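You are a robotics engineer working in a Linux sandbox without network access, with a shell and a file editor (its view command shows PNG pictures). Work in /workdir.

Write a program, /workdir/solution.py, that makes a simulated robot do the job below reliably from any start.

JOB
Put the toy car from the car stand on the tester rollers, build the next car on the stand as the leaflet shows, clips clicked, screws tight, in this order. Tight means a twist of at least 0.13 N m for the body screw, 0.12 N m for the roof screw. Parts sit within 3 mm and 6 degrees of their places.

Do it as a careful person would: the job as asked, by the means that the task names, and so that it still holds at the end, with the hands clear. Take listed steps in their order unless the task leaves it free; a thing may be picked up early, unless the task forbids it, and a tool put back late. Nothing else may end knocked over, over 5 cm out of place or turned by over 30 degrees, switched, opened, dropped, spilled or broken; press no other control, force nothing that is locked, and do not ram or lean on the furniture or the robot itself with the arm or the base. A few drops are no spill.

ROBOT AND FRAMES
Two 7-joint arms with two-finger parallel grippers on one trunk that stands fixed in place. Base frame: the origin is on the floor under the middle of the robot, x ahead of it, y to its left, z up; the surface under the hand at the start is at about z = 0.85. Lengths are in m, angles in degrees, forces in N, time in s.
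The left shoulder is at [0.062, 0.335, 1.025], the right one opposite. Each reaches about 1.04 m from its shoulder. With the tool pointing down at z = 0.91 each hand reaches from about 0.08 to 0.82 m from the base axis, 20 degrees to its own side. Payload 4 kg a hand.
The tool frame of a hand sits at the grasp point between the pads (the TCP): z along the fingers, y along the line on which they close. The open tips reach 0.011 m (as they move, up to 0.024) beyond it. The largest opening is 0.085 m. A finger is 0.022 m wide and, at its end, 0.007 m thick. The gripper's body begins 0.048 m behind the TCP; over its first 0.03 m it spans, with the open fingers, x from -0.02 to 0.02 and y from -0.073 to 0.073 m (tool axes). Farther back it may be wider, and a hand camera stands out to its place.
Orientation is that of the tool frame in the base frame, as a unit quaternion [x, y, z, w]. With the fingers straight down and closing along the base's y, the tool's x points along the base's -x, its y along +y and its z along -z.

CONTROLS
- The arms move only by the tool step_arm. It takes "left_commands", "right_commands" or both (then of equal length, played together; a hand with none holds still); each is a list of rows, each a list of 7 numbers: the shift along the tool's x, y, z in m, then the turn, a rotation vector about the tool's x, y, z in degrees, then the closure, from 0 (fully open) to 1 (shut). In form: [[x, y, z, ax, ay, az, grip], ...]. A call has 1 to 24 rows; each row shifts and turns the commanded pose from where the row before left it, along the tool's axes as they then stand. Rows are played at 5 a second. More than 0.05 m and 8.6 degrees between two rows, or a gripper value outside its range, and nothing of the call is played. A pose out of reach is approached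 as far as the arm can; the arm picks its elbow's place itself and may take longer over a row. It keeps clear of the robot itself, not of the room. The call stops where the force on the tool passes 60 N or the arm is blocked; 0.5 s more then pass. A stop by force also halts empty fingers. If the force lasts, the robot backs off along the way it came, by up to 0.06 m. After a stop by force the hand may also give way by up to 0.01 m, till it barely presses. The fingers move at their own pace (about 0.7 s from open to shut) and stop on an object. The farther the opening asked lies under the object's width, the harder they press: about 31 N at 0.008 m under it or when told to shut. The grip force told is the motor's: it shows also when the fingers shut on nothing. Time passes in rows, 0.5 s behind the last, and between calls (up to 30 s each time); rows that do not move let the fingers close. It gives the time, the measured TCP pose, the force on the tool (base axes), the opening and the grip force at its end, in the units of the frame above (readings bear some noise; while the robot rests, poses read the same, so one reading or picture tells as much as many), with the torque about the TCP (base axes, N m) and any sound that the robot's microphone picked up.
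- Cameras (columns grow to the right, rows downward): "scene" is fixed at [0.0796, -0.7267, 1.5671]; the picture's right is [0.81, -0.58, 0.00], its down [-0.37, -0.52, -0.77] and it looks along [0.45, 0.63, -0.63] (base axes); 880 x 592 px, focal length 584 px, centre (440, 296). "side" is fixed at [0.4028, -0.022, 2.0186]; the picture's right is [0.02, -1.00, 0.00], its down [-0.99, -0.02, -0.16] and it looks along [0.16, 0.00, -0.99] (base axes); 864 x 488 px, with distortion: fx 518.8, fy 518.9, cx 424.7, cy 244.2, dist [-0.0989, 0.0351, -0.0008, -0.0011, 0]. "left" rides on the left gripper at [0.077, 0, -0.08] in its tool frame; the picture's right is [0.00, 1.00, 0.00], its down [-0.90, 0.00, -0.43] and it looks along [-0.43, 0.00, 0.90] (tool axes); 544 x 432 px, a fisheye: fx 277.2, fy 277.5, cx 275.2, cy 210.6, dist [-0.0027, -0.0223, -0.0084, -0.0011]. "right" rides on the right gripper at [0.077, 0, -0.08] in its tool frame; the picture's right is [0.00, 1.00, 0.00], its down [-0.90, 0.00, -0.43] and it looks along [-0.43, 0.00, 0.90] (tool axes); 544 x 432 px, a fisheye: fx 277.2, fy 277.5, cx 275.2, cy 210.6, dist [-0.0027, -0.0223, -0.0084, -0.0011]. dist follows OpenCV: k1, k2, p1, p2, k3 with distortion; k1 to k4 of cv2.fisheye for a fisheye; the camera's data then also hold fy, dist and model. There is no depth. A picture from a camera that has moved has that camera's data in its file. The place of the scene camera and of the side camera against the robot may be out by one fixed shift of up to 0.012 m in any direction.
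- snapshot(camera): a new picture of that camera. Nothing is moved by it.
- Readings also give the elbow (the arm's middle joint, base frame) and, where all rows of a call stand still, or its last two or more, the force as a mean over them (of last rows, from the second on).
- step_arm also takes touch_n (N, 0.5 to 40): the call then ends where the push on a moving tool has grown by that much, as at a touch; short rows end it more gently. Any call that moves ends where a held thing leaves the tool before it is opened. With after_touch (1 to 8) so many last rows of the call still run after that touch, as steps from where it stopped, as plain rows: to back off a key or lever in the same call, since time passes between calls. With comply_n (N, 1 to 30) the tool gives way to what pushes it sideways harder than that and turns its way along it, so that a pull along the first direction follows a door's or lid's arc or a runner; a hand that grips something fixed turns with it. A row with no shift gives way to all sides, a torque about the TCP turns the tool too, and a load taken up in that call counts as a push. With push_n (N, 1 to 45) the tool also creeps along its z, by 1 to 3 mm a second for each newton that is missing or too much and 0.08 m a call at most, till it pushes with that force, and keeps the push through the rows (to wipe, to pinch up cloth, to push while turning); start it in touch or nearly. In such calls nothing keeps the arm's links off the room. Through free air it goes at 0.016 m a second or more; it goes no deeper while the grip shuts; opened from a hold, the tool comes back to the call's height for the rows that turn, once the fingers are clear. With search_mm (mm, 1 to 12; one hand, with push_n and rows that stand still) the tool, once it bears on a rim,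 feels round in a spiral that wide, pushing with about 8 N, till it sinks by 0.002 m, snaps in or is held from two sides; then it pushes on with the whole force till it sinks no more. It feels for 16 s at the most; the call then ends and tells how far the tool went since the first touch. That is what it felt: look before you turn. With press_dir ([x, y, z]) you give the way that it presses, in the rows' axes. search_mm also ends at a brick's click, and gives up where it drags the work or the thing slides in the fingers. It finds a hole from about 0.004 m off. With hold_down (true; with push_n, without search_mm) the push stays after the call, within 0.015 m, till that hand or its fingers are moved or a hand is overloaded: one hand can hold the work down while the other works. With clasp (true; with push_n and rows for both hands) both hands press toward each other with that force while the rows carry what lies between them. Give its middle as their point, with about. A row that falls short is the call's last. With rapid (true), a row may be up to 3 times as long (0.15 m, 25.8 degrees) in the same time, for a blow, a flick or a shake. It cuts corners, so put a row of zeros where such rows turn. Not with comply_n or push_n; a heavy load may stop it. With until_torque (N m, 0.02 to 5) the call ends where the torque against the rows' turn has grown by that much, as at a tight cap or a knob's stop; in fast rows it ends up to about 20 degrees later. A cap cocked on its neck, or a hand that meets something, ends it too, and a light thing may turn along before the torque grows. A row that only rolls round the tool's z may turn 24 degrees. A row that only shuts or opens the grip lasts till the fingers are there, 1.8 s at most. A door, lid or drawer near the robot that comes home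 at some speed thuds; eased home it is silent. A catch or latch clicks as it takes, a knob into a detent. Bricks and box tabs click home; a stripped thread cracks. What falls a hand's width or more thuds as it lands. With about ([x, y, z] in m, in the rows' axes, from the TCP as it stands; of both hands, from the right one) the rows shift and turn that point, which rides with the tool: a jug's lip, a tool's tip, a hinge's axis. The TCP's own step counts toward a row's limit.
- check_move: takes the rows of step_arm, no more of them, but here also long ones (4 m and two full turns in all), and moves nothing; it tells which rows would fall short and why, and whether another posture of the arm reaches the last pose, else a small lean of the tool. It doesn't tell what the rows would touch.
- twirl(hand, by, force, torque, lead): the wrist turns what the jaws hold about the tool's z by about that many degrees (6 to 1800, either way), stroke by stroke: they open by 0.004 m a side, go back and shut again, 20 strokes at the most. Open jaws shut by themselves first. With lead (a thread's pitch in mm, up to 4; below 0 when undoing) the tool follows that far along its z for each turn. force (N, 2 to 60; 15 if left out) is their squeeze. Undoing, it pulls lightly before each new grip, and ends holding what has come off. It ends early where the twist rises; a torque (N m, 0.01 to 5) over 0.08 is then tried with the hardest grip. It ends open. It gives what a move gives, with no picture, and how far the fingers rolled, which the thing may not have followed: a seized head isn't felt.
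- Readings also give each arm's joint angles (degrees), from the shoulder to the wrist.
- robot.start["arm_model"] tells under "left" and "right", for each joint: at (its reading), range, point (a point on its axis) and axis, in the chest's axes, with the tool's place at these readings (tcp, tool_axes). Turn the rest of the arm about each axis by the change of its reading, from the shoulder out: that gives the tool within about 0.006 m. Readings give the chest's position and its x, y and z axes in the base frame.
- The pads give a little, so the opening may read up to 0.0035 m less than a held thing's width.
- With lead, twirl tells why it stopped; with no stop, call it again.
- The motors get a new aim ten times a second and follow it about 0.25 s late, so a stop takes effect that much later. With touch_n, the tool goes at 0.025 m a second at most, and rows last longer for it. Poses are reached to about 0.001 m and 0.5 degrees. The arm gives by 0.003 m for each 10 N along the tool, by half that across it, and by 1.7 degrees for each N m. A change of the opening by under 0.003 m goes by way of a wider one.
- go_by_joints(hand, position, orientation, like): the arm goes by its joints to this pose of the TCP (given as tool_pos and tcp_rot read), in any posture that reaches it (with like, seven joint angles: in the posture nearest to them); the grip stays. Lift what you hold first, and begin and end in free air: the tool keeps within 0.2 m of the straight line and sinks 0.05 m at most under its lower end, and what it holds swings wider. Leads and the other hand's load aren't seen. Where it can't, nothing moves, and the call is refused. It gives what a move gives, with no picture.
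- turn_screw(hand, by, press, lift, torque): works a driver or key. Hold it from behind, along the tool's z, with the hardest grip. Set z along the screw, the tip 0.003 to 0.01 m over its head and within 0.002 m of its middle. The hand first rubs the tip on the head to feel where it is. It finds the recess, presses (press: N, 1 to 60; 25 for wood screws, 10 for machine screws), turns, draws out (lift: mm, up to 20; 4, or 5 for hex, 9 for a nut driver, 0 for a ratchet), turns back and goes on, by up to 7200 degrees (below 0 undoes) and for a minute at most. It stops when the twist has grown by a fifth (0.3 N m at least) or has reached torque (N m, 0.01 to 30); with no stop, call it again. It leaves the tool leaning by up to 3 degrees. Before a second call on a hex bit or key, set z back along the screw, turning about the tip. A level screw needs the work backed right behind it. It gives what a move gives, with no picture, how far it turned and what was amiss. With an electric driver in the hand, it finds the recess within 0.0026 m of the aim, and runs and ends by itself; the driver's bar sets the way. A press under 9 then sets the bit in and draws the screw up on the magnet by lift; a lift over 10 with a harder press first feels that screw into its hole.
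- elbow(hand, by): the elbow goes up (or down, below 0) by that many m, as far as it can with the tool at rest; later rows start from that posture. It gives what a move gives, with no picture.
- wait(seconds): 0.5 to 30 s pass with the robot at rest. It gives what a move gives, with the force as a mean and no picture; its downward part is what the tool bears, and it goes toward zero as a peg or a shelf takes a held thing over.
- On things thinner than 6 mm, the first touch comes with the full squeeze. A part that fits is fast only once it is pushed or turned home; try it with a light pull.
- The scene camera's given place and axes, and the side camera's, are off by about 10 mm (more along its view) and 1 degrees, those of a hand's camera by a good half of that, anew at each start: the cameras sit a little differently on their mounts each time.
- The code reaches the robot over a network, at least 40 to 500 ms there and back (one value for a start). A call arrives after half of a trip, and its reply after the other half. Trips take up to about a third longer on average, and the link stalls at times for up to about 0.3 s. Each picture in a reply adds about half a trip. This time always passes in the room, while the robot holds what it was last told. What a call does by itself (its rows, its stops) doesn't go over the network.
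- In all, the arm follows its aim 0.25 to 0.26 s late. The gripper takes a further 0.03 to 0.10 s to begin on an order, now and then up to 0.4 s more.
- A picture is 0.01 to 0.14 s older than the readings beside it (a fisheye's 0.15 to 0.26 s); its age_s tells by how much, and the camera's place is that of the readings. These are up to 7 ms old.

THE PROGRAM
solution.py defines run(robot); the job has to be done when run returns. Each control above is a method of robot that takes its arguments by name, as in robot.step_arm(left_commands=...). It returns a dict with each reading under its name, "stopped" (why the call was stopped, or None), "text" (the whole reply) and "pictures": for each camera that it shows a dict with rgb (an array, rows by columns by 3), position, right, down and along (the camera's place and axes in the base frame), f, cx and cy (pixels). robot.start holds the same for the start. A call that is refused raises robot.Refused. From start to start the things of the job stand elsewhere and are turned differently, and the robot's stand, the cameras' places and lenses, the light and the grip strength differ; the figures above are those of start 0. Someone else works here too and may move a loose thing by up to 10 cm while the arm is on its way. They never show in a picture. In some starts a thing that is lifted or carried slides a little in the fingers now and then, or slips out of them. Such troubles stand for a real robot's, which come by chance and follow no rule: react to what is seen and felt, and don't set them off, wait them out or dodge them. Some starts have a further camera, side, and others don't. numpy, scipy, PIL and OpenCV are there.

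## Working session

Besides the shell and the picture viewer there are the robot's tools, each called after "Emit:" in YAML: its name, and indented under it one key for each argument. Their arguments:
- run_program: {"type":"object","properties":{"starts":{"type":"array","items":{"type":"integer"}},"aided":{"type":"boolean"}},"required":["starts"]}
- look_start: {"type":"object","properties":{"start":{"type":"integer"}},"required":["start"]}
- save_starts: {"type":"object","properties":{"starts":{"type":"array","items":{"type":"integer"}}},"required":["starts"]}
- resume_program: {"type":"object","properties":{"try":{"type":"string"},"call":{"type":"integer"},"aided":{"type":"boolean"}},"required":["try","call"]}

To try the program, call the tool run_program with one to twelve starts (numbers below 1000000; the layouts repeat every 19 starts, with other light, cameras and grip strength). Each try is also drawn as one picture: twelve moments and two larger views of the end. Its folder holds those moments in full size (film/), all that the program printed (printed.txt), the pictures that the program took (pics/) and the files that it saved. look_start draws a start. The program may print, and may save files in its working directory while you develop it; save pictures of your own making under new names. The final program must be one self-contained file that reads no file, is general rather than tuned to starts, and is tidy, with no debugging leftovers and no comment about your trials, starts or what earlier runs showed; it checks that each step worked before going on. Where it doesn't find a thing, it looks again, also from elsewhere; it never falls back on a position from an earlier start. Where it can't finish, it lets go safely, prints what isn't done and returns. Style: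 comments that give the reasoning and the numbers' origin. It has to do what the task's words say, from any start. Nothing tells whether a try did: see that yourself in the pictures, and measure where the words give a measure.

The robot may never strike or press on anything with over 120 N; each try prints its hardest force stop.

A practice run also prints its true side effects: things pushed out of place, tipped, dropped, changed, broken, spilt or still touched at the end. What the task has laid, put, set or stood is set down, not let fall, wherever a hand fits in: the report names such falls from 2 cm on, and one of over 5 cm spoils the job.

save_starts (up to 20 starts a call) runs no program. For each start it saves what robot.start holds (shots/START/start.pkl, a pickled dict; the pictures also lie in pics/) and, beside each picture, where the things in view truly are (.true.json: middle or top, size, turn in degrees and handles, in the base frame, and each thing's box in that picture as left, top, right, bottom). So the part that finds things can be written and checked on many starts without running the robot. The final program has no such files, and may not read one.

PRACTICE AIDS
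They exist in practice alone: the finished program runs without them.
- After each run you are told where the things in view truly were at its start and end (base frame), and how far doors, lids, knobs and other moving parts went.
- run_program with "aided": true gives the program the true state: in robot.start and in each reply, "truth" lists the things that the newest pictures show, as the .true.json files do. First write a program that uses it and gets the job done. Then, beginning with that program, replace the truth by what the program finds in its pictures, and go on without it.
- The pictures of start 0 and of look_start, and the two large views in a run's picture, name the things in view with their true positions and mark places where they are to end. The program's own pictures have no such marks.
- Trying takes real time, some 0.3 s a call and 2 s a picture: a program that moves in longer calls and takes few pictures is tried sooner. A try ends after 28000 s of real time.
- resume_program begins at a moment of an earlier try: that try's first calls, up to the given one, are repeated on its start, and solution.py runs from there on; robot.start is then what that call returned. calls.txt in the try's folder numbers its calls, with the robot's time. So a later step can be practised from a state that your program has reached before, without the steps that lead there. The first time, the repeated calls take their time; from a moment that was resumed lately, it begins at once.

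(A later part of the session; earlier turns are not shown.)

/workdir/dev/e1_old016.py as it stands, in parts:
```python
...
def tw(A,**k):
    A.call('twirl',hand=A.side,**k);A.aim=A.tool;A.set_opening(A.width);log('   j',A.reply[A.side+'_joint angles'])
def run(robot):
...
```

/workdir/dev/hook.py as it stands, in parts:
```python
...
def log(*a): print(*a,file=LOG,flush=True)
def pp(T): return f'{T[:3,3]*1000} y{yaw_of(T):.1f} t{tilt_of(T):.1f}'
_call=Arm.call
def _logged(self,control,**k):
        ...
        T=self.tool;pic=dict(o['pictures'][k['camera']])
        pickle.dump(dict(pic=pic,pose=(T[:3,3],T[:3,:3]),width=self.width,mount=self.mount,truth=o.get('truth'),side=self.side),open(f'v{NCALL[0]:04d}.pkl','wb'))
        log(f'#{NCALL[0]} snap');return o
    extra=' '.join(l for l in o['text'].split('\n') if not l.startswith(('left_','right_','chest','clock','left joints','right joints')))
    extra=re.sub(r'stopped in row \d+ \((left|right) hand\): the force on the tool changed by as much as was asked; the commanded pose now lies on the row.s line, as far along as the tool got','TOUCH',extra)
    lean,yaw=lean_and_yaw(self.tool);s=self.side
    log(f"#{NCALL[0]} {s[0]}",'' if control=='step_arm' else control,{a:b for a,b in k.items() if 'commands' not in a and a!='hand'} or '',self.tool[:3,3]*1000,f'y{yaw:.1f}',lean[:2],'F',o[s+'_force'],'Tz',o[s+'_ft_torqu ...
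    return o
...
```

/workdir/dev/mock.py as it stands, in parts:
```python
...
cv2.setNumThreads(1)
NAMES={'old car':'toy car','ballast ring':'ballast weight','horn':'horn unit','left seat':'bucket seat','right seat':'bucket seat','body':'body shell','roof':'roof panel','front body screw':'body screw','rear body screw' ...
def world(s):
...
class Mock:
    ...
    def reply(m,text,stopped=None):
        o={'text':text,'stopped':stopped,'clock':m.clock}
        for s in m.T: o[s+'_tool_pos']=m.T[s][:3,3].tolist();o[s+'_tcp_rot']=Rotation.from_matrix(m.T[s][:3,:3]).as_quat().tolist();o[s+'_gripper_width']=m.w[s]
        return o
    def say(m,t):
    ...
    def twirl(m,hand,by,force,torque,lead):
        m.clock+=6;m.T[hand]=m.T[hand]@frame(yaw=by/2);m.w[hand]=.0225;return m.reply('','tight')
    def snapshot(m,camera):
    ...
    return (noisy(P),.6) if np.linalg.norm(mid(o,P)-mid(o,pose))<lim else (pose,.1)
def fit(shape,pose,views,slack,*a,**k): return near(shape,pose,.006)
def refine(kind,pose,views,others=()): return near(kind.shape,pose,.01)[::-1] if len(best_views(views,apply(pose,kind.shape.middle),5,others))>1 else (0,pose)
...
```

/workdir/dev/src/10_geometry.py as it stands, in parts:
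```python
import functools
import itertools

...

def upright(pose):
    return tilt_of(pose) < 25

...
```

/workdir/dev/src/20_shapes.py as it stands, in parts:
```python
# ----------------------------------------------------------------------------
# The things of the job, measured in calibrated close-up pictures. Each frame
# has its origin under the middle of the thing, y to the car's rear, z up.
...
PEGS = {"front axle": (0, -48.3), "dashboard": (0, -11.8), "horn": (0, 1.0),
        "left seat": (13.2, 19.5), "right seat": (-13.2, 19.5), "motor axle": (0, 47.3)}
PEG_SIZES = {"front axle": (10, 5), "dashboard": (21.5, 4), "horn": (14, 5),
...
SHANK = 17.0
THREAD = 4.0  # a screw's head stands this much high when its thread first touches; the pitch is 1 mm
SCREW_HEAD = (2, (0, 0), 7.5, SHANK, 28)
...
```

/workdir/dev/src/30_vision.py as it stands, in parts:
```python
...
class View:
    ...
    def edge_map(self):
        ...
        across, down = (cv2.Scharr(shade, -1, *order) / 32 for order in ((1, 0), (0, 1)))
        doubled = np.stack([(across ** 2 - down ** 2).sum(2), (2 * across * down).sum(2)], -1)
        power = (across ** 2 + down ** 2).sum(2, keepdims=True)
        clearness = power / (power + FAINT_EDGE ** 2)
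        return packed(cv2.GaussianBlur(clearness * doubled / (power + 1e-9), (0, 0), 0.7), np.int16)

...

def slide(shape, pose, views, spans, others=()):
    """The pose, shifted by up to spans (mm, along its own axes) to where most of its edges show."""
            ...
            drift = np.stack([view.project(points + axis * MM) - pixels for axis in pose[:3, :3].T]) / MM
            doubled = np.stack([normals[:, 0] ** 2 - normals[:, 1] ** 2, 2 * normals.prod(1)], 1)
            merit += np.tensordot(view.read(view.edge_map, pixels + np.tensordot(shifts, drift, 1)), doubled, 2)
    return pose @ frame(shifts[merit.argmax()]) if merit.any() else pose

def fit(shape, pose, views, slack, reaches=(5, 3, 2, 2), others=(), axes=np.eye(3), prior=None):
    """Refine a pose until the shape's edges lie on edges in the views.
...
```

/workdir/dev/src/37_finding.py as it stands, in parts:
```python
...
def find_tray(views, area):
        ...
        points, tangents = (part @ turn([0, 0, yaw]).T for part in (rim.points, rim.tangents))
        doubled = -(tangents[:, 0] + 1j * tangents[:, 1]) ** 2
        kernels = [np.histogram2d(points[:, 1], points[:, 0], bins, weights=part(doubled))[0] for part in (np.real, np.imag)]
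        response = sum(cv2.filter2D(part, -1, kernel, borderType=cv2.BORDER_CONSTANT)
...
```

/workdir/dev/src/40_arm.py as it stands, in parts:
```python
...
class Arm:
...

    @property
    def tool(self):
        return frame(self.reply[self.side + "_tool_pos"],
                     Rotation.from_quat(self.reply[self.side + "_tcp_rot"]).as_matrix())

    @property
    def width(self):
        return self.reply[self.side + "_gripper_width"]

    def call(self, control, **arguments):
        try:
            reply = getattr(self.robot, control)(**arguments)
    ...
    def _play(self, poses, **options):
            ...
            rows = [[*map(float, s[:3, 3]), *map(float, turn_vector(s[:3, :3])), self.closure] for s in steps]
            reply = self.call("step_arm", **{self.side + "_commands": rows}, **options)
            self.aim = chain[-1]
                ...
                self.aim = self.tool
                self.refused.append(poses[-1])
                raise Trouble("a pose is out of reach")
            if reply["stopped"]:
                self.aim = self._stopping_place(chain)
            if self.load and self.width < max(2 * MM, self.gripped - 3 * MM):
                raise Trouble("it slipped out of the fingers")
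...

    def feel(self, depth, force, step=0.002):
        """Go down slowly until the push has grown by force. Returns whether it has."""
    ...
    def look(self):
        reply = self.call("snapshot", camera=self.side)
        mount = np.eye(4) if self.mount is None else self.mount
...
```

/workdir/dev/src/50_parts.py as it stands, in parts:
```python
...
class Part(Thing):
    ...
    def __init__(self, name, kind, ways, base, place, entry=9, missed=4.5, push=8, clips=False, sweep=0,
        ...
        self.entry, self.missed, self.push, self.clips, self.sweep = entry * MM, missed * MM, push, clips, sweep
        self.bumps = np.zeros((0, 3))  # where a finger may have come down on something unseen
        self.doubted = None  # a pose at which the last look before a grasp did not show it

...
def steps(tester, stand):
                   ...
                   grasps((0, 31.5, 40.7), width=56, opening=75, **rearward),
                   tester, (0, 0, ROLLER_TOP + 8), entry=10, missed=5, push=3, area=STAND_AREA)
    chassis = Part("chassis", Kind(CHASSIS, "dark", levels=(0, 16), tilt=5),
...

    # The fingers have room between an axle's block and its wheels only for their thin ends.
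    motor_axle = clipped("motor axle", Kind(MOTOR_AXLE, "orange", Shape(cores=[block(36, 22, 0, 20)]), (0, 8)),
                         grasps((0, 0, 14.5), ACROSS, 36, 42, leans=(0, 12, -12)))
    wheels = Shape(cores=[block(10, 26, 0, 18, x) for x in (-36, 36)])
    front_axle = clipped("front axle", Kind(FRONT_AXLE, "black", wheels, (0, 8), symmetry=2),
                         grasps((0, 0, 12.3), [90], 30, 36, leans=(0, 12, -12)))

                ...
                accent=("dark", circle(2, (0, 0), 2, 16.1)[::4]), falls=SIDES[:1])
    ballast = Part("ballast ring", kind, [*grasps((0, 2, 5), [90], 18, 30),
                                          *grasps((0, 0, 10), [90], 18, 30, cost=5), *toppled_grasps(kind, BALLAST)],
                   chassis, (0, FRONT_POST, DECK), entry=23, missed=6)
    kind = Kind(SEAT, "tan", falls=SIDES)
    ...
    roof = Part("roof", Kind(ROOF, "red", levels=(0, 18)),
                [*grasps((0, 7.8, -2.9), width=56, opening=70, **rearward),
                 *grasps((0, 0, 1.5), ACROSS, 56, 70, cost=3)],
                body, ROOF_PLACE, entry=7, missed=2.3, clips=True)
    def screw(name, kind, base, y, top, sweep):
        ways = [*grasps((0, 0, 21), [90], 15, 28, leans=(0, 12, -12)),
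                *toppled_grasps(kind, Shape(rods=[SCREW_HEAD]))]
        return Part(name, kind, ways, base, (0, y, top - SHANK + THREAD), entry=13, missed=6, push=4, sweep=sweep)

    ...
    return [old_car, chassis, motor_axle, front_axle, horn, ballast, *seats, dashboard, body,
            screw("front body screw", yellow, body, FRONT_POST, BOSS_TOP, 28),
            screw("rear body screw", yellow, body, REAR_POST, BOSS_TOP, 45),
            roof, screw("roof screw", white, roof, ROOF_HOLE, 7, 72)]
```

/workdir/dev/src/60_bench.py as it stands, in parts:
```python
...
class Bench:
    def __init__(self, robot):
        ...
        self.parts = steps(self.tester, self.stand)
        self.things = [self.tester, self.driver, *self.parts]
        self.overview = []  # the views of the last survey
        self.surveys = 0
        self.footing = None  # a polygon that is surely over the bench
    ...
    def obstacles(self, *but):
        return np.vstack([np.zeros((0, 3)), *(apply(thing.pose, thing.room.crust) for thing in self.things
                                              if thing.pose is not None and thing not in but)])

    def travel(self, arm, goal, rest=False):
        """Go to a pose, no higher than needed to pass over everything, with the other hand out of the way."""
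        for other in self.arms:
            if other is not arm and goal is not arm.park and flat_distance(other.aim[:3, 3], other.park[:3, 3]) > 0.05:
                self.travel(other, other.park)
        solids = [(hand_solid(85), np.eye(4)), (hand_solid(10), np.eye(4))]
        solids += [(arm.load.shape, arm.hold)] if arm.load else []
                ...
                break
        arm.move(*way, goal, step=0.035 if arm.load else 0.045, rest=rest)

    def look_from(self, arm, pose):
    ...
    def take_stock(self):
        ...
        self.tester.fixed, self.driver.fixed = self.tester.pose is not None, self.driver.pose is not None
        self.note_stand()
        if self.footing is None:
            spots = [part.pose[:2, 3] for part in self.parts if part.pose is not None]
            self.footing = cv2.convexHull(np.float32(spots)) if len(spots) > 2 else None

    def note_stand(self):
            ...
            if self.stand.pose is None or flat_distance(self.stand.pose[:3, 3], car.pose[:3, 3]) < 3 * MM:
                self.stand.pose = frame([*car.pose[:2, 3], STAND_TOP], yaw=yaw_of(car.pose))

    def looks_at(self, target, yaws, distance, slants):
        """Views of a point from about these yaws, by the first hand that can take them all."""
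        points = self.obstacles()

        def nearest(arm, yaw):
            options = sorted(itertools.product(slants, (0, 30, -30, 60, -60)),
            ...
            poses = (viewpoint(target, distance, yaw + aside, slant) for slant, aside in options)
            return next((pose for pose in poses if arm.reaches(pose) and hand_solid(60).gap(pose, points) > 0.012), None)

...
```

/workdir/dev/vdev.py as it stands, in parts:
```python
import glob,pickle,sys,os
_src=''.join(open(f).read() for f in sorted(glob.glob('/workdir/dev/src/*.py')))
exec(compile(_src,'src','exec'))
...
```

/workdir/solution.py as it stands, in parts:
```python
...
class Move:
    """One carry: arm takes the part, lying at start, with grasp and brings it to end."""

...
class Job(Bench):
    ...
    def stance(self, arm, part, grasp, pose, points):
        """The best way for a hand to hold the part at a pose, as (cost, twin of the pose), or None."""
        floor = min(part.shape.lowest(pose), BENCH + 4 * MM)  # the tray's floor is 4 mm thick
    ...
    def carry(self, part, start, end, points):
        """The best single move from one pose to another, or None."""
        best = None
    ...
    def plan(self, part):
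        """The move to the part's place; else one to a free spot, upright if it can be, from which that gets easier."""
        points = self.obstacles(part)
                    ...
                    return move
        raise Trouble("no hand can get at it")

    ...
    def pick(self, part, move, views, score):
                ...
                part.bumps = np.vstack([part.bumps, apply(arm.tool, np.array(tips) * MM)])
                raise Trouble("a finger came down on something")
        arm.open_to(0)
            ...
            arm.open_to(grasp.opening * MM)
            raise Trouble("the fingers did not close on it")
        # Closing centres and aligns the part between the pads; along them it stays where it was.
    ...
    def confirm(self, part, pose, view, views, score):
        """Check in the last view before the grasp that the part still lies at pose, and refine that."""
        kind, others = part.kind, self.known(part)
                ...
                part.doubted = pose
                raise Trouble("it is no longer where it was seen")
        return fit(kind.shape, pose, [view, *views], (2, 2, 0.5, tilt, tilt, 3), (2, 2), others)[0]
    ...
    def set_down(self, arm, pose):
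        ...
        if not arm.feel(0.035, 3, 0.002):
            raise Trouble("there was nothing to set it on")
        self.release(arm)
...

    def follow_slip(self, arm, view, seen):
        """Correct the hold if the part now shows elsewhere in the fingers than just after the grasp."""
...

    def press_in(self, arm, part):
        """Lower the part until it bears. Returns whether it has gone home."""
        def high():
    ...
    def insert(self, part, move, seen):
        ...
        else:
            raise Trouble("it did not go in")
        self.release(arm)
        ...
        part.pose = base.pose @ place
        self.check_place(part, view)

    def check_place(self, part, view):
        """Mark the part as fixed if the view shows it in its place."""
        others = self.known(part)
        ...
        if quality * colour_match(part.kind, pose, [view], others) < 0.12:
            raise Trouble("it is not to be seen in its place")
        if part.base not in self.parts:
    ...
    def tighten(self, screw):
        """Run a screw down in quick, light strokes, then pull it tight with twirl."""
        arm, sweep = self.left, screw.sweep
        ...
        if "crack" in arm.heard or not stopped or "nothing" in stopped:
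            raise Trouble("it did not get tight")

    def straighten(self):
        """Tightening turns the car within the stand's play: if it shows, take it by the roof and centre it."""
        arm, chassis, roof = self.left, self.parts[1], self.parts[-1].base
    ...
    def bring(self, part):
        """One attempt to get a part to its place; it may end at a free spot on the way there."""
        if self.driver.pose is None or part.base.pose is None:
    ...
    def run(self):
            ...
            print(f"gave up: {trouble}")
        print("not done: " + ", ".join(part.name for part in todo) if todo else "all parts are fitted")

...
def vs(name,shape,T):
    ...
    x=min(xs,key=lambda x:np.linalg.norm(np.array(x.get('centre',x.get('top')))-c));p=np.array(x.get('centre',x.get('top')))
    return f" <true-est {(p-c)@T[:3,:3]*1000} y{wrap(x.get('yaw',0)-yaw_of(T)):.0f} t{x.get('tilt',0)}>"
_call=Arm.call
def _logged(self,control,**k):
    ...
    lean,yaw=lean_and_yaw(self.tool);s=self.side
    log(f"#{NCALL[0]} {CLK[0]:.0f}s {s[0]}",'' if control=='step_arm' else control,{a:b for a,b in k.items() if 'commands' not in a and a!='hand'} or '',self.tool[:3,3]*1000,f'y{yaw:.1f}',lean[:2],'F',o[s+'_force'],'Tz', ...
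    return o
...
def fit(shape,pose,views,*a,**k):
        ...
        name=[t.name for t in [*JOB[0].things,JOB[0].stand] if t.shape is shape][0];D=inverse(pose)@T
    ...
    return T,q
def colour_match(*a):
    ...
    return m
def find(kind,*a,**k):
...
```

```bash
cd /workdir; cp -r dev/src dev/src_019; python3 - <<'EOF'
import re
def sub(f,a,b,n=1):
    p='dev/src/'+f;s=open(p).read();assert s.count(a)>=1,(f,a);
    if n==1: assert s.count(a)==1,(f,a,s.count(a))
    open(p,'w').write(s.replace(a,b))
# ---- geometry
sub('10_geometry.py','import functools\n','import contextlib\nimport functools\n')
sub('10_geometry.py','''def upright(pose):''','''def levelled(pose, z):
    return frame([*pose[:2, 3], z], yaw=yaw_of(pose))


def upright(pose):''')
sub('20_shapes.py','''THREAD = 4.0  # a screw's head stands this much high when its thread first touches; the pitch is 1 mm''',
'''THREAD, PITCH = 4.0, 0.7  # an M4 screw; its head stands THREAD high when the thread first touches''')
# ---- vision
sub('30_vision.py','''def fit(shape, pose''','''def sag(shape, pose, view, most):
    """By how much, up to most, the shape's edges show lower than its pose has them."""
    points, _, normals = view.edges(shape, pose)
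    if len(points) < 10:
        return 0.0
    drops = np.arange(-1.5 * MM, most, 0.5 * MM)
    edges = view.read(view.edge_map, view.project(points - drops[:, None, None] * UP))
    return drops[np.tensordot(edges, doubled(normals), 2).argmax()]


def fit(shape, pose''')
sub('30_vision.py','''            doubled = np.stack([normals[:, 0] ** 2 - normals[:, 1] ** 2, 2 * normals.prod(1)], 1)
            merit += np.tensordot(view.read(view.edge_map, pixels + np.tensordot(shifts, drift, 1)), doubled, 2)''',
'''            edges = view.read(view.edge_map, pixels + np.tensordot(shifts, drift, 1))
            merit += np.tensordot(edges, doubled(normals), 2)''')
sub('30_vision.py','''def slide(shape''','''def doubled(normals):
    """Unit vectors at twice the normals' angles, as in an edge map: an edge has no front or back."""
    return np.stack([normals[:, 0] ** 2 - normals[:, 1] ** 2, 2 * normals.prod(1)], 1)


def slide(shape''')
sub('30_vision.py','''        doubled = np.stack([(across ** 2 - down ** 2).sum(2), (2 * across * down).sum(2)], -1)''','''        ways = np.stack([(across ** 2 - down ** 2).sum(2), (2 * across * down).sum(2)], -1)''')
sub('30_vision.py','clearness * doubled / (power','clearness * ways / (power')
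sub('37_finding.py','''        doubled = -(tangents[:, 0] + 1j * tangents[:, 1]) ** 2
        kernels = [np.histogram2d(points[:, 1], points[:, 0], bins, weights=part(doubled))[0] for part in (np.real, np.imag)]''',
'''        kernels = [np.histogram2d(points[:, 1], points[:, 0], bins, weights=-part)[0] for part in doubled(tangents[:, :2]).T]''')
# ---- arm
sub('40_arm.py','''    def call(self, control''','''    @property
    def holding(self):
        return self.load is not None and self.width > max(2 * MM, self.gripped - 3 * MM)

    @property
    def wound(self):
        """With the upper arm upright, joints 1 and 3 can drift against each other until one is at its end."""
        wrist = apply(self.tool, -WRIST * UP)
        return abs(self.reply[self.side + "_joint angles"][0] + self.sign * self.heading(wrist)) > 70

    def call(self, control''')
sub('40_arm.py','''                self.refused.append(poses[-1])
                raise''','''                if not self.wound:
                    self.refused.append(poses[-1])
                raise''')
sub('40_arm.py','''            if self.load and self.width < max(2 * MM, self.gripped - 3 * MM):''','''            if self.load and not self.holding:''')
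sub('40_arm.py','''    def feel(self, depth''','''    def unwind(self):
        """Go to the parking pose in the plain posture: elbow up, in the plane of shoulder and wrist."""
        self.move(self.drawn_in(raised(self.aim, max(0.0, self.park[2, 3] - self.aim[2, 3]))))
        plain = [-self.sign * self.heading(self.park[:3, 3]), 0, 0, 90, 0, 90, self.sign * (180 - self.roll(self.park))]
        self.call("go_by_joints", hand=self.side, position=self.park[:3, 3].tolist(), like=list(map(float, plain)),
                  orientation=Rotation.from_matrix(self.park[:3, :3]).as_quat().tolist())
        self.aim = self.tool

    def feel(self, depth''')
# ---- parts
sub('50_parts.py','''        self.doubted = None ''','''        self.clicked = False
        self.doubted = None ''')
sub('50_parts.py','tester, (0, 0, ROLLER_TOP + 8), entry=10, missed=5,','tester, (0, 0, ROLLER_TOP + 11.5), entry=10, missed=8,')
sub('50_parts.py','''    # The fingers have room between an axle's block and its wheels only for their thin ends.
    motor_axle = clipped("motor axle", Kind(MOTOR_AXLE, "orange", Shape(cores=[block(36, 22, 0, 20)]), (0, 8)),
                         grasps((0, 0, 14.5), ACROSS, 36, 42, leans=(0, 12, -12)))''',
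'''    # Beside the motor's block the wheels leave room only for the fingers' thin ends. A deeper
    # hold is from front and rear, off the middle, where the fingers pass the chassis's post.
    motor_axle = clipped("motor axle", Kind(MOTOR_AXLE, "orange", Shape(cores=[block(36, 22, 0, 20)]), (0, 8)),
                         [*grasps((17, 0, 6), ALONG, 22, 31), *grasps((-17, 0, 6), ALONG, 22, 31),
                          *grasps((0, 0, 14.5), ACROSS, 36, 42, cost=12, leans=(0, 12, -12))])''')
sub('50_parts.py','''                         grasps((0, 0, 12.3), [90], 30, 36, leans=(0, 12, -12)))''',
'''                         [*grasps((0, 0, 7), [90], 30, 33, leans=(0, 12, -12)),
                          *grasps((0, 0, 12.3), [90], 30, 36, cost=8, leans=(0, 12, -12))])''')
sub('50_parts.py','entry=23, missed=6)','entry=23, missed=12)')
sub('50_parts.py','''                [*grasps((0, 7.8, -2.9), width=56, opening=70, **rearward),
''','''                [*grasps((0, 5, -6), width=56, opening=70, **rearward),
                 *grasps((0, 7.8, -2.9), [270], 56, 70, cost=-3, leans=(45, 52)),
''')
sub('50_parts.py','''        ways = [*grasps((0, 0, 21), [90], 15, 28, leans=(0, 12, -12)),
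''','''        ways = [*grasps((0, 0, 17), [90], 15, 28, leans=(0, 12, -12)), *grasps((0, 0, 21), [90], 15, 28, cost=6),
''')
sub('50_parts.py','entry=13, missed=6, push=4','entry=13, missed=8.5, push=4')
# ---- bench
sub('60_bench.py','''        self.things = [self.tester, self.driver, *self.parts]
''','''        self.things = [self.tester, self.driver, *self.parts]
        self.tray = None  # its pose
''')
sub('60_bench.py','''        return np.vstack([np.zeros((0, 3)), *(apply(thing.pose, thing.room.crust) for thing in self.things
                                              if thing.pose is not None and thing not in but)])

    def travel(self, arm, goal, rest=False):
        """Go to a pose, no higher than needed to pass over everything, with the other hand out of the way."""
        for other in self.arms:
            if other is not arm and goal is not arm.park and flat_distance(other.aim[:3, 3], other.park[:3, 3]) > 0.05:
                self.travel(other, other.park)
        solids''','''        solids = [(TRAY, self.tray), *((thing.room, thing.pose) for thing in self.things if thing not in but)]
        return np.vstack([np.zeros((0, 3)), *(apply(pose, shape.crust) for shape, pose in solids if pose is not None)])

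    def route(self, arm, goal):
        """The way to a pose, no higher than needed to pass over everything."""
        solids''')
sub('60_bench.py','''        arm.move(*way, goal, step=0.035 if arm.load else 0.045, rest=rest)
''','''        return [*way, goal]

    def travel(self, arm, goal, rest=False):
        """Go to a pose, with the other hand out of the way."""
        for other in self.arms:
            if other is not arm and goal is not arm.park and flat_distance(other.aim[:3, 3], other.park[:3, 3]) > 0.05:
                self.travel(other, other.park)
        for again in (False, True):
            if arm.wound and (again or not arm.load):
                arm.unwind()
            try:
                return arm.move(*self.route(arm, goal), step=0.035 if arm.load else 0.045, rest=rest)
            except Trouble:
                if again or not arm.wound or (arm.load and not arm.holding):
                    raise
''')
sub('60_bench.py','''        self.note_stand()
        if self.footing is None:''','''        self.note_stand()
        if self.tray is None:
            self.tray = find_tray(self.overview, PARTS_AREA)
        if self.footing is None:''')
sub('60_bench.py','''self.stand.pose = frame([*car.pose[:2, 3], STAND_TOP], yaw=yaw_of(car.pose))''','''self.stand.pose = levelled(car.pose, STAND_TOP)''')
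sub('60_bench.py','''        points = self.obstacles()

        def nearest''','''        points, hand = self.obstacles(), hand_solid(60)

        def nearest''')
sub('60_bench.py','''            return next((pose for pose in poses if arm.reaches(pose) and hand_solid(60).gap(pose, points) > 0.012), None)''',
'''            poses = (raised(pose, max(0.0, LOWEST_WAY - 0.01 - hand.lowest(pose))) for pose in poses)
            return next((pose for pose in poses if arm.reaches(pose) and hand.gap(pose, points) > 0.012), None)''')
EOF
cat > dev/src/70_job.py <<'EOF'

# ----------------------------------------------------------------------------
# The job: each part is located, picked, put in its place and checked.
# ----------------------------------------------------------------------------

ATTEMPTS = 8  # for each part; setting it down to take it anew counts as one
# Where to try, in mm from the place: a peg finds its socket from about 1 mm off. A look precedes each round.
PECKS = [[(0, 0)],
         [(0, 0), (0, 1.2), (0, -1.2), (1.2, 0), (-1.2, 0)],
         [(1.5, 1.5), (-1.5, -1.5), (1.5, -1.5), (-1.5, 1.5)],
         [(0, 2.6), (0, -2.6), (2.6, 0), (-2.6, 0)]]
TIGHT = 0.17  # N m; the job asks for 0.13, and the wrist's reading is noisy by about 0.03


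class Move:
    """One carry: arm takes the part, lying at start, with grasp and brings it to end."""

    def __init__(self, cost, arm, grasp, start, end):
        self.cost, self.arm, self.grasp, self.start, self.end = cost, arm, grasp, start, end
        self.final = False  # whether end is the part's place


class Job(Bench):
    def __init__(self, robot):
        super().__init__(robot)
        self.chassis, self.roof = self.parts[1], self.parts[-1].base
        self.origin = None  # where the part in hand was picked

    # Planning

    def stance(self, arm, part, grasp, pose, opening, points):
        """The best way for a hand to hold the part at a pose, as (cost, twin of the pose), or None."""
        floor = min(part.shape.lowest(pose), BENCH + 4 * MM)  # the tray's floor is 4 mm thick
        solids = hand_solid(grasp.width), hand_solid(opening)
        options = []
        for twin in part.kind.twins(pose):
            tool = twin @ inverse(grasp.hold)
            # Over 62 degrees of lean the wrist would lie on the bench.
            if (tool[2, 2] > -0.47 or solids[0].lowest(tool) < floor + 0.5 * MM
                    or not (arm.reaches(tool) and arm.extends_to(raised(tool, 0.045)))):
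                continue
            gap = min(solid.gap(tool, points, 8 * MM) for solid in solids)
            if gap > 0.3 * MM:
                bumps = (solids[1].distance(apply(inverse(tool), part.bumps)) < MM).sum()
                options.append((8 - gap / MM + 4 * bumps + abs(arm.roll(tool) - 180) / 100, twin))
        return min(options, key=first, default=None)

    def carry(self, part, start, end, points):
        """The best single move from one pose to another, or None."""
        best = None
        for grasp, arm in itertools.product(sorted(part.grasps, key=lambda grasp: grasp.cost), self.arms):
            if best and best.cost < grasp.cost:
                break
            taking = self.stance(arm, part, grasp, start, grasp.opening, points)
            leaving = taking and self.stance(arm, part, grasp, end, grasp.width + part.leeway, points)
            if leaving and (not best or grasp.cost + taking[0] + leaving[0] < best.cost):
                best = Move(grasp.cost + taking[0] + leaving[0], arm, grasp, taking[1], leaving[1])
        return best

    def plan(self, part):
        """The move to the part's place; else one to a free spot, upright if it can be, from which that gets easier."""
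        points = self.obstacles(part)
        move = self.carry(part, part.pose, part.goal, points) if upright(part.pose) else None
        if move:
            move.final = True
            return move
        spots = self.free_spots(part)
        for rest in part.kind.rests:
            if tilt_of(rest) > tilt_of(part.pose) + 30:
                continue
            for spot, pose in itertools.product(spots, part.kind.turned(rest, 45)):
                pose = shifted(pose, [*spot, BENCH])
                move = self.carry(part, part.pose, pose, points)
                onward = part.goal if upright(rest) else shifted(part.kind.rests[0], [*spot, BENCH])
                if move and self.carry(part, pose, onward, points):
                    return move
        raise Trouble("no hand can get at it")

    # Picking and setting down

    def pick(self, part, move, views, score):
        arm, grasp = move.arm, move.grasp
        arm.set_opening(grasp.opening * MM)
        tool = move.start @ inverse(grasp.hold)
        above = apply(move.start, part.shape.corners)[:, 2].max() - hand_solid(grasp.opening).lowest(tool) + 4 * MM
        view = self.look_from(arm, raised(tool, above + 0.012))
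        tool = self.confirm(part, move.start, view, views, score) @ inverse(grasp.hold)
        arm.settle(raised(tool, above))
        if arm.feel(above, 5, 0.003):
            # The tips swing down a little as they close.
            arm.rise(1.5 * MM)
            if arm.tool[2, 3] > tool[2, 3] + 4 * MM:
                tips = [(x, side * (grasp.opening / 2 + 3), finger_reach(grasp.opening * MM) / MM + 1)
                        for x in (-8, 0, 8) for side in (-1, 1)]
                part.bumps = np.vstack([part.bumps, apply(arm.tool, np.array(tips) * MM)])
                raise Trouble("a finger came down on something")
        arm.open_to(0)
        if arm.width < 2 * MM or abs(arm.width / MM - grasp.width) > 5:
            arm.open_to(grasp.opening * MM)
            raise Trouble("the fingers did not close on it")
        # Closing centres and aligns the part between the pads; along them it stays where it was.
        along = (inverse(arm.tool) @ tool)[:3, 3] * [1, 0, 1]
        arm.load, arm.hold, arm.gripped = part, frame(along) @ grasp.hold, arm.width
        self.origin = part.pose = arm.tool @ arm.hold
        part.bumps = part.bumps[:0]
        arm.rise(0.04)

    def confirm(self, part, pose, view, views, score):
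        """Check in the last view before the grasp that the part still lies at pose, and refine that."""
        kind, others = part.kind, self.known(part)
        tilt = kind.tilt if upright(pose) else 3
        seen, quality = fit(kind.shape, pose, [view], (3, 3, 0.3, tilt, tilt, 5), (4, 3, 2), others)
        moved = np.linalg.norm(apply(seen, kind.shape.middle) - apply(pose, kind.shape.middle))
        if moved > 3 * MM or quality * colour_match(kind, seen, [view], others) < 0.5 * score:
            # A pose that a second search has borne out is not doubted again.
            if part.doubted is None or flat_distance(part.doubted[:3, 3], pose[:3, 3]) > 3 * MM:
                part.doubted = pose
                raise Trouble("it is no longer where it was seen")
        return fit(kind.shape, pose, [view, *views], (2, 2, 0.5, tilt, tilt, 3), (2, 2), others)[0]

    def release(self, arm):
        part, arm.load = arm.load, None
        part.pose = arm.tool @ arm.hold
        arm.open_to(arm.width + part.leeway * MM)
        arm.rise(0.045, rest=True)

    def set_down(self, arm, pose):
        self.travel(arm, raised(pose @ inverse(arm.hold), 0.02))
        if not arm.feel(0.035, 3, 0.002):
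            raise Trouble("there was nothing to set it on")
        self.release(arm)

    # Fitting

    def track(self, view, held=(), wrenched=False):
        """The new car creeps on its stand under each push, and by millimetres when a screw is tightened."""
        built = [part for part in self.parts[1:] if part.fixed]
        if self.roof.base in built:
            built = built[built.index(self.roof.base):]  # the body hides the rest
        if built:
            car = Group([(part.shape, inverse(self.chassis.pose) @ part.pose) for part in built])
            pose = slide(car, self.chassis.pose, [view], (3, 6, 0), held) if wrenched else self.chassis.pose
            self.move_car(fit(car, pose, [view], (2, 2, 0.1, 0.05, 0.05, 1.5), (4, 3, 2, 2), held)[0])

    def move_car(self, pose):
        """Note that the chassis, with all that is on it, now stands at pose."""
        shift = levelled(pose, 0) @ inverse(levelled(self.chassis.pose, 0))
        for part in self.parts[1:]:
            if part.fixed:
                part.pose = shift @ part.pose

    def follow_slip(self, arm, view):
        """A part may slide down between the pads on its way, by as much as they reach under its top."""
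        shape, pose = arm.load.shape, view.tool @ arm.hold
        depth = apply(pose, shape.corners)[:, 2].max() - hand_solid(round(arm.width / MM)).lowest(view.tool)
        drop = sag(shape, pose, view, min(depth - MM, 9 * MM))
        if drop > 1.2 * MM:
            arm.hold = inverse(view.tool) @ raised(pose, -drop)

    def press_in(self, arm, part):
        """Lower the part until it bears. Returns whether it has gone home."""
        touched = arm.feel(part.entry + 0.02, part.push, 0.0015)
        high = (arm.tool @ arm.hold)[2, 3] - part.goal[2, 3]
        if not part.clips:
            return touched and high < part.missed
        if "snap" not in arm.heard and high < part.missed:
            arm.feel(0.012, 25, 0.001)
        part.clicked = "snap" in arm.heard
        return part.clicked

    def insert(self, part, move):
        arm, base = move.arm, part.base
        place = inverse(base.pose) @ move.end

        def tool_over(height, x=0.0, y=0.0):
            return raised(base.pose @ offset(x, y) @ place @ inverse(arm.hold), part.entry + height)

        arm.heard = ""
        self.travel(arm, tool_over(0.014), rest=True)
        for pecks in PECKS:
            view = arm.look()
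            self.follow_slip(arm, view)
            self.track(view, [(part.shape, view.tool @ arm.hold)])
            for x, y in pecks:
                arm.settle(tool_over(3 * MM, x, y), 0.4 * MM)
                if self.press_in(arm, part):
                    self.release(arm)
                    part.pose = base.pose @ place
                    return self.check_place(part, arm.look())
                arm.rise(max(3 * MM, tool_over(3 * MM)[2, 3] - arm.tool[2, 3]))
            arm.move(tool_over(0.014), step=0.015, rest=True)
        raise Trouble("it did not go in")

    def check_place(self, part, view):
        """Mark the part as fixed if the view shows it in its place."""
        others = self.known(part)
        pose, quality = fit(part.shape, part.pose, [view], (3, 3, 0.1, 0.05, 0.05, 4), (4, 3, 2, 2), others)
        if quality * colour_match(part.kind, pose, [view], others) < 0.1:
            raise Trouble("it is not to be seen in its place")
        if part.base not in self.parts:
            part.pose = pose
        part.fixed = True
        self.track(view)

    def tighten(self, screw):
        """Run a screw down in quick, light strokes, then pull it tight with twirl."""
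        arm, sweep, expected = self.left, screw.sweep, THREAD / PITCH * 360
        # The tips stand 22 mm over the screw's foot once it is home, which leaves them 6 mm of its head.
        point = screw.goal[:3, 3] + UP * ((22 - THREAD) * MM + finger_reach(15 * MM))
        middle, start = (hand_pose(point, yaw_of(screw.goal) + 270 + back) for back in (0, sweep))
        arm.set_opening(0.026)
        self.travel(arm, raised(middle, 0.02))
        arm.settle(raised(middle, 0.014))
        if arm.feel(0.014, 5, 0.003):
            raise Trouble("a finger came down on something")
        arm.set_opening(0.02)
        arm.move(start)
        arm.heard, turned = "", 0
        # Asked for 3 mm under the head's width, the pads slip long before the thread could strip.
        while turned < 1.5 * expected and (stroke := arm.ratchet(2 * sweep, 0.012, 0.08)):
            turned += stroke
        for _ in range(int(max(expected - turned, 360) / sweep)):
            arm.move(start)
            stopped = arm.call("twirl", hand=arm.side, by=2 * sweep, force=15, torque=TIGHT, lead=PITCH)["stopped"]
            arm.aim = arm.tool
            arm.set_opening(max(arm.width, 0.02))
            if stopped:
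                break
        arm.move(middle)
        arm.rise(0.045, rest=True)
        screw.pose = raised(screw.goal, -THREAD * MM)
        self.track(arm.look(), wrenched=True)
        if "crack" in arm.heard or "rose to the torque" not in str(stopped):
            raise Trouble("it did not get tight")

    def straighten(self):
        """Tightening turns the car within the stand's play: if it shows, take it by the roof and centre it."""
        arm, chassis = self.left, self.chassis
        grasp = Grasp((0, 0, 1.5), 270, 0, 56, 70)
        if chassis.misplacement(chassis.goal) > 0.5:
            tool = self.roof.pose @ inverse(grasp.hold)
            arm.set_opening(grasp.opening * MM)
            self.travel(arm, raised(tool, 0.02))
            arm.feel(0.02, 5, 0.003)
            arm.open_to(0)
            arm.move(chassis.goal @ inverse(chassis.pose) @ tool, step=0.001)
            arm.open_to(grasp.opening * MM)
            arm.rise(0.045, rest=True)
            self.move_car(chassis.goal)
            self.track(arm.look(), wrenched=True)
        return chassis.misplacement(chassis.goal) <= 0.5

    # The whole job

    def let_go(self, arm):
        """After trouble: put back what the hand still holds, and lift it clear."""
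        with contextlib.suppress(Trouble):
            if arm.holding:
                arm.rise(0.03)
                self.set_down(arm, self.origin)
        with contextlib.suppress(Trouble):
            if arm.holding:
                # There is no way back: set it on whatever is under it.
                arm.feel(arm.aim[2, 3] - BENCH, 3, 0.004)
                self.release(arm)
        with contextlib.suppress(Trouble):
            if arm.load:
                part, arm.load, lost = arm.load, None, arm.tool @ arm.hold
                fell_back = flat_distance(lost[:3, 3], self.origin[:3, 3]) < 0.015
                part.pose = self.origin if fell_back else levelled(lost, BENCH)
                arm.open_to(arm.width + 0.01)
            if arm.aim[2, 3] < 1.0:
                arm.move(arm.drawn_in(raised(arm.aim, 0.04)), step=0.015)

    def bring(self, part):
        """One attempt to get a part to its place; it may end at a free spot on the way there."""
        if self.driver.pose is None or part.base.pose is None:
            return self.survey()
        views, score = self.locate(part)
        if part.misplacement(part.goal) < 1 and part.clicked == part.clips:
            part.fixed = True
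            return
        move = self.plan(part)
        self.pick(part, move, views, score)
        if move.final:
            self.insert(part, move)
        else:
            self.set_down(move.arm, move.end)

    def mount(self, part):
        """Returns whether the part is now fast in its place."""
        if not part.fixed:
            self.bring(part)
        if part.fixed and part.sweep:
            self.tighten(part)
        return part.fixed

    def park(self):
        for arm in self.arms:
            self.travel(arm, arm.park)
        return True

    def persist(self, name, step):
        """Repeat a step until it tells that it has worked. Returns whether it did."""
        for _ in range(ATTEMPTS):
            try:
                if step():
                    return True
            except Trouble as trouble:
                print(f"{name}: {trouble}")
                for arm in self.arms:
                    self.let_go(arm)
        return False

    def run(self):
        todo = [(part.name, functools.partial(self.mount, part)) for part in self.parts]
        todo.append(("centring the new car", self.straighten))
        undone = [name for name, _ in itertools.dropwhile(lambda step: self.persist(*step), todo)]
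        if not self.persist("parking", self.park):
            undone.append("parking the hands")
        print("not done: " + ", ".join(undone) if undone else "all done")


def run(robot):
    Job(robot).run()
EOF
python3 - <<'EOF'
p='/workdir/dev/src/50_parts.py';s=open(p).read()
a='''        self.bumps = np.zeros'''
b='''        # By how many mm the fingers open to let go. Clipped parts stand close together, and
        # a change of under 3 mm would go by way of a wider one.
        self.leeway = 3.3 if clips else 6
        self.bumps = np.zeros'''
assert a in s;open(p,'w').write(s.replace(a,b))
EOF
cat > dev/hook2.py <<'EOF'

# ---- dev hooks: logging and picture saving
import pickle, time, re, sys, traceback
np.set_printoptions(suppress=True,precision=1,linewidth=200)
LOG=open('log.txt','w');NCALL=[0];TRUTH={};T0=time.time();JOB=[None];CLK=[0]
NAMES={'old car':'toy car','ballast ring':'ballast weight','horn':'horn unit','left seat':'bucket seat','right seat':'bucket seat','body':'body shell','roof':'roof panel','front body screw':'body screw','rear body screw':'body screw'}
def log(*a): print(*a,file=LOG,flush=True)
def pp(T): return f'{T[:3,3]*1000} y{yaw_of(T):.1f}'+(f' t{tilt_of(T):.1f}' if tilt_of(T)>.25 else '')
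def vs(name,shape,T):
    c=apply(T,shape.middle);xs=TRUTH.get(NAMES.get(name,name))
    if not xs: return ''
    x=min(xs,key=lambda x:np.linalg.norm(np.array(x.get('centre',x.get('top')))-c));p=np.array(x.get('centre',x.get('top')))
    return f" <true-est {(p-c)@T[:3,:3]*1000} y{wrap(x.get('yaw',0)-yaw_of(T)):.0f} t{x.get('tilt',0)}>"
_call=Arm.call
def _logged(self,control,**k):
    o=_call(self,control,**k);NCALL[0]+=1;CLK[0]=o.get('clock',CLK[0])
    if o.get('truth'):
        t=o['truth'];t=t['things'] if isinstance(t,dict) else t;TRUTH.clear()
        for x in t: TRUTH.setdefault(x['name'],[]).append(x)
    if control=='snapshot':
        T=self.tool;pic=dict(o['pictures'][k['camera']]);J=JOB[0]
        pickle.dump(dict(pic=pic,pose=(T[:3,3],T[:3,:3]),width=self.width,mount=np.eye(4) if self.mount is None else self.mount,truth=o.get('truth'),side=self.side,
            state=J and {t.name:(t.pose,t.fixed) for t in [*J.things,J.stand]},tray=J and J.tray,load=self.load and self.load.name,hold=self.hold,by=[f.name for f in traceback.extract_stack()[-6:-2]]),open(f'v{NCALL[0]:04d}.pkl','wb'))
        log(f'#{NCALL[0]} snap');return o
    extra=' '.join(l for l in o['text'].split('\n') if not l.startswith(('left_','right_','chest','clock','left joints','right joints')))
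    extra=re.sub(r'stopped in row \d+ \((left|right) hand\): the force on the tool changed by as much as was asked; the commanded pose now lies on the row.s line, as far along as the tool got','TOUCH',extra)
    lean,yaw=lean_and_yaw(self.tool);s=self.side
    log(f"#{NCALL[0]} {CLK[0]:.0f}s {s[0]}",'' if control=='step_arm' else control,{a:b for a,b in k.items() if 'commands' not in a and a!='hand'} or '',self.tool[:3,3]*1000,f'y{yaw:.1f}',lean[:2],'F',o[s+'_force'],'Tz',o[s+'_ft_torque'][2],'w',round(self.width*1000,1),o[s+'_grip_force'],
        'J',np.round(o[s+'_joint angles']).astype(int),vs(self.load.name,self.load.shape,self.tool@self.hold) if self.load else '',extra)
    return o
Arm.call=_logged
_fit,_cm,_find,_cal,_ft,_sag=fit,colour_match,find,calibrate,find_tray,sag
def fit(shape,pose,views,*a,**k):
    T,q=_fit(shape,pose,views,*a,**k);who=sys._getframe(1).f_code.co_name
    if who=='track':
        J=JOB[0];D=inverse(J.chassis.pose)@T;p=J.roof.base if J.roof.base.fixed else J.chassis
        log(f'  TRACK q{q:.2f} moved {D[:2,3]*1000} {yaw_of(D):.1f}'+vs(p.name,p.shape,T@inverse(J.chassis.pose)@p.pose))
    elif who in('confirm','check_place'):
        name=[t.name for t in [*JOB[0].things,JOB[0].stand] if t.shape is shape][0];D=inverse(pose)@T
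        log(f'  FIT {who} {name} q{q:.2f} moved {(apply(D,shape.middle)-shape.middle)*1000} r{turn_vector(D[:3,:3])}'+vs(name,shape,T))
    return T,q
def colour_match(*a):
    m=_cm(*a);who=sys._getframe(1).f_code.co_name
    if who in('confirm','check_place'): log(f'  COL {who} {m:.2f}')
    return m
def find(kind,*a,**k):
    f=_find(kind,*a,**k);name=[t.name for t in [*JOB[0].things,JOB[0].stand] if t.kind is kind][0]
    log('  FIND',name,' | '.join(f'{s:.2f} {pp(T)}' for s,T in f[:3]));return f
def find_tray(*a):
    T=_ft(*a);log('  FIND tray',None if T is None else pp(T));return T
def calibrate(v):
    M,n=_cal(v);log('  MOUNT',CAMERA[:3,:3]@M[:3,3]*1000,n);return M,n
def wrapm(cls,name,after=None,before=None):
    f=getattr(cls,name)
    def g(self,*a,**k):
        if before: before(self,*a,**k)
        r=f(self,*a,**k)
        if after: after(self,r,*a,**k)
        return r
    setattr(cls,name,g)
wrapm(Job,'run',before=lambda J:JOB.__setitem__(0,J),after=lambda J,r:log('END',CLK[0],'s real',round(time.time()-T0)))
wrapm(Job,'persist',before=lambda J,n,s:log(f'== {n} at #{NCALL[0]} {CLK[0]:.0f}s real {time.time()-T0:.0f}'))
wrapm(Job,'straighten',before=lambda J:log('  CAR',pp(inverse(J.stand.pose)@J.chassis.pose)),after=lambda J,r:log('  CAR',r,pp(inverse(J.stand.pose)@J.chassis.pose),'stand',pp(J.stand.pose)))
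wrapm(Bench,'study',after=lambda J,r,p,g:log(f'  STUDY {p.name} {r[0]:.2f} {pp(r[1])} from {pp(inverse(g)@r[1])} n{len(r[2])}'+vs(p.name,p.shape,r[1])))
wrapm(Job,'plan',after=lambda J,m,p:log(f'  PLAN {m.arm.side} g{p.grasps.index(m.grasp)} c{m.cost:.1f}','final' if m.final else 'RELAY '+pp(m.end)))
wrapm(Job,'press_in',after=lambda J,r,A,p:log(f'  PRESS {p.name} {r}',(inverse(p.goal)@A.tool@A.hold)[:3,3]*1000,A.heard))
wrapm(Job,'follow_slip',before=lambda J,A,v:(setattr(A,'h0',A.hold),log('  HOLD'+vs(A.load.name,A.load.shape,v.tool@A.hold))),after=lambda J,r,A,v:A.h0 is A.hold or log('  SLIP',pp(inverse(A.h0)@A.hold)))
wrapm(Arm,'unwind',before=lambda A:log('  UNWIND',A.side,A.reply[A.side+'_joint angles']))
_ti=Trouble.__init__
def _t(self,*a): _ti(self,*a);log('  TROUBLE',*a)
Trouble.__init__=_t
_run=run
def run(robot):
    try: _run(robot)
    except Exception: log(traceback.format_exc());print(traceback.format_exc()[-400:])
EOF
python3 - <<'EOF'
p='/workdir/dev/mock.py';s=open(p).read()
s=s.replace("o[s+'_gripper_width']=m.w[s]\n","o[s+'_gripper_width']=m.w[s];w=apply(m.T[s],-WRIST*UP);g=1 if s=='left' else -1;o[s+'_joint angles']=[-g*np.degrees(np.arctan2(w[1]-.335*g,w[0]-.062))]*7\n")
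s=s.replace("return m.reply('','tight')","return m.reply('','the twist at the wrist rose to the torque asked for')")
s=s.replace("def fit(shape,pose,views,slack,*a,**k): return near(shape,pose,.006)","def fit(shape,pose,views,slack,*a,**k): return near(CHASSIS if isinstance(shape,Group) else shape,pose,.006)\ndef slide(shape,pose,*a): return pose\ndef sag(*a): return 0\ndef find_tray(v,a): return frame([M.stand[0,3]-.191,M.stand[1,3]-.357,BENCH])")
open(p,'w').write(s)
EOF
cat dev/vdev.py | head -8; grep -h "FIND tray" -r runs/*/log.txt | head -1; cat dev/t9.py | tail -8
```

```text
import glob,pickle,sys,os
_src=''.join(open(f).read() for f in sorted(glob.glob('/workdir/dev/src/*.py')))
exec(compile(_src,'src','exec'))
np.set_printoptions(suppress=True,precision=2,linewidth=170)
def mnt(t,r): return frame(CAMERA[:3,:3].T@np.array(t)/1000,turn(r))
M0={'left':mnt([-9.48,.07,4.45],[-.41,-.29,-.66]),'right':mnt([-.45,.67,11.9],[-.33,-.37,.34])}
M10={'left':mnt([4.75,5.5,-1.0],[-.21,-.17,.3])}
M4={'left':mnt([-5.1,.6,12],[-.04,-.68,.2]),'right':mnt([-4.5,-1.95,-1],[.2,.18,-.15])}
exec(open('/workdir/dev/vdev.py').read())
import time
cv2.setNumThreads(1)
for s in map(int,sys.argv[1:]):
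    V=survey(s);tr=truths(V);c=tr['toy car'][0];t=time.time()
    T=find_tray(V,(0.235,0.67,-0.56,0.45))
    print(s,f'{time.time()-t:.1f}s',np.round((T[:2,3]-c[:2,3])*1000+[191,357],1).tolist(),round(float(yaw_of(T)),1),end=' | ',flush=True)
```

```bash
cd /workdir; export OPENBLAS_NUM_THREADS=1; (python3 dev/mock.py 19 20 21 22 23 24 25 26 27 28 > /tmp/m1.txt 2>&1 & python3 dev/mock.py 29 30 31 32 33 34 35 36 37 > /tmp/m2.txt 2>&1; wait); cat /tmp/m1.txt /tmp/m2.txt | cut -c1-420
```

```text
== 19 clock 1026 calls 312 cpu 29: ballast ring:r g0 c1 relay->[486. 161.] t0 3s | left seat:r g0 c2 relay->[486. 161.] t0 1s | >all done
== 20 clock 928 calls 281 cpu 22: >all done
== 21 clock 936 calls 284 cpu 21: horn:l g2 c15 0s | >all done
== 22 clock 943 calls 284 cpu 22: chassis:l g5 c6 0s | >all done
== 23 clock 981 calls 297 cpu 25: horn:l g4 c21 0s | left seat:r g3 c1 relay->[ 356. -179.] t0 2s | >all done
== 24 clock 941 calls 284 cpu 21: ballast ring:l g1 c18 1s | >all done
== 25 clock 934 calls 282 cpu 22: >all done
== 26 clock 250 calls 75 cpu 15: >chassis: no hand can get at it | >not done: chassis, motor axle, front axle, horn, ballast ring, left seat, right seat, dashboard, body, front body screw, rear body screw, roof, roof screw, centring the new car
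== 27 clock 1011 calls 310 cpu 32: rear body screw:l g15 c17 relay->[546. 314.] t90 4s | rear body screw:l g6 c10 relay->[546. 291.] t0 1s | >all done
== 28 clock 996 calls 300 cpu 22: motor axle:l g5 c16 0s | left seat:r g3 c1 relay->[446. 121.] t0 2s | dashboard:r g4 c4 0s | >all done
== 29 clock 937 calls 285 cpu 21: >all done
== 30 clock 953 calls 292 cpu 26: ballast ring:l g0 c15 1s | right seat:r g3 c0 relay->[ 356. -139.] t0 3s | roof:l g4 c10 0s | >all done
== 31 clock 954 calls 287 cpu 21: motor axle:l g5 c16 0s | dashboard:r g4 c3 0s | >all done
== 32 clock 941 calls 284 cpu 24: horn:l g1 c16 0s | >all done
== 33 clock 968 calls 295 cpu 28: chassis:l g5 c4 0s | horn:l g4 c24 0s | dashboard:r g3 c1 relay->[406. -29.] t0 3s | >all done
== 34 clock 994 calls 302 cpu 22: right seat:r g7 c13 relay->[ 356. -299.] t0 2s | right seat:l g4 c8 0s | >all done
== 35 clock 1004 calls 306 cpu 25: horn:l g7 c25 relay->[436. 131.] t0 2s | right seat:r g3 c1 relay->[436. 131.] t0 1s | dashboard:r g4 c9 0s | >all done
== 36 clock 933 calls 282 cpu 26: horn:l g4 c20 0s | ballast ring:l g1 c18 1s | >all done
== 37 clock 1007 calls 303 cpu 25: right seat:r g3 c1 relay->[ 356. -229.] t0 2s | >all done
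```

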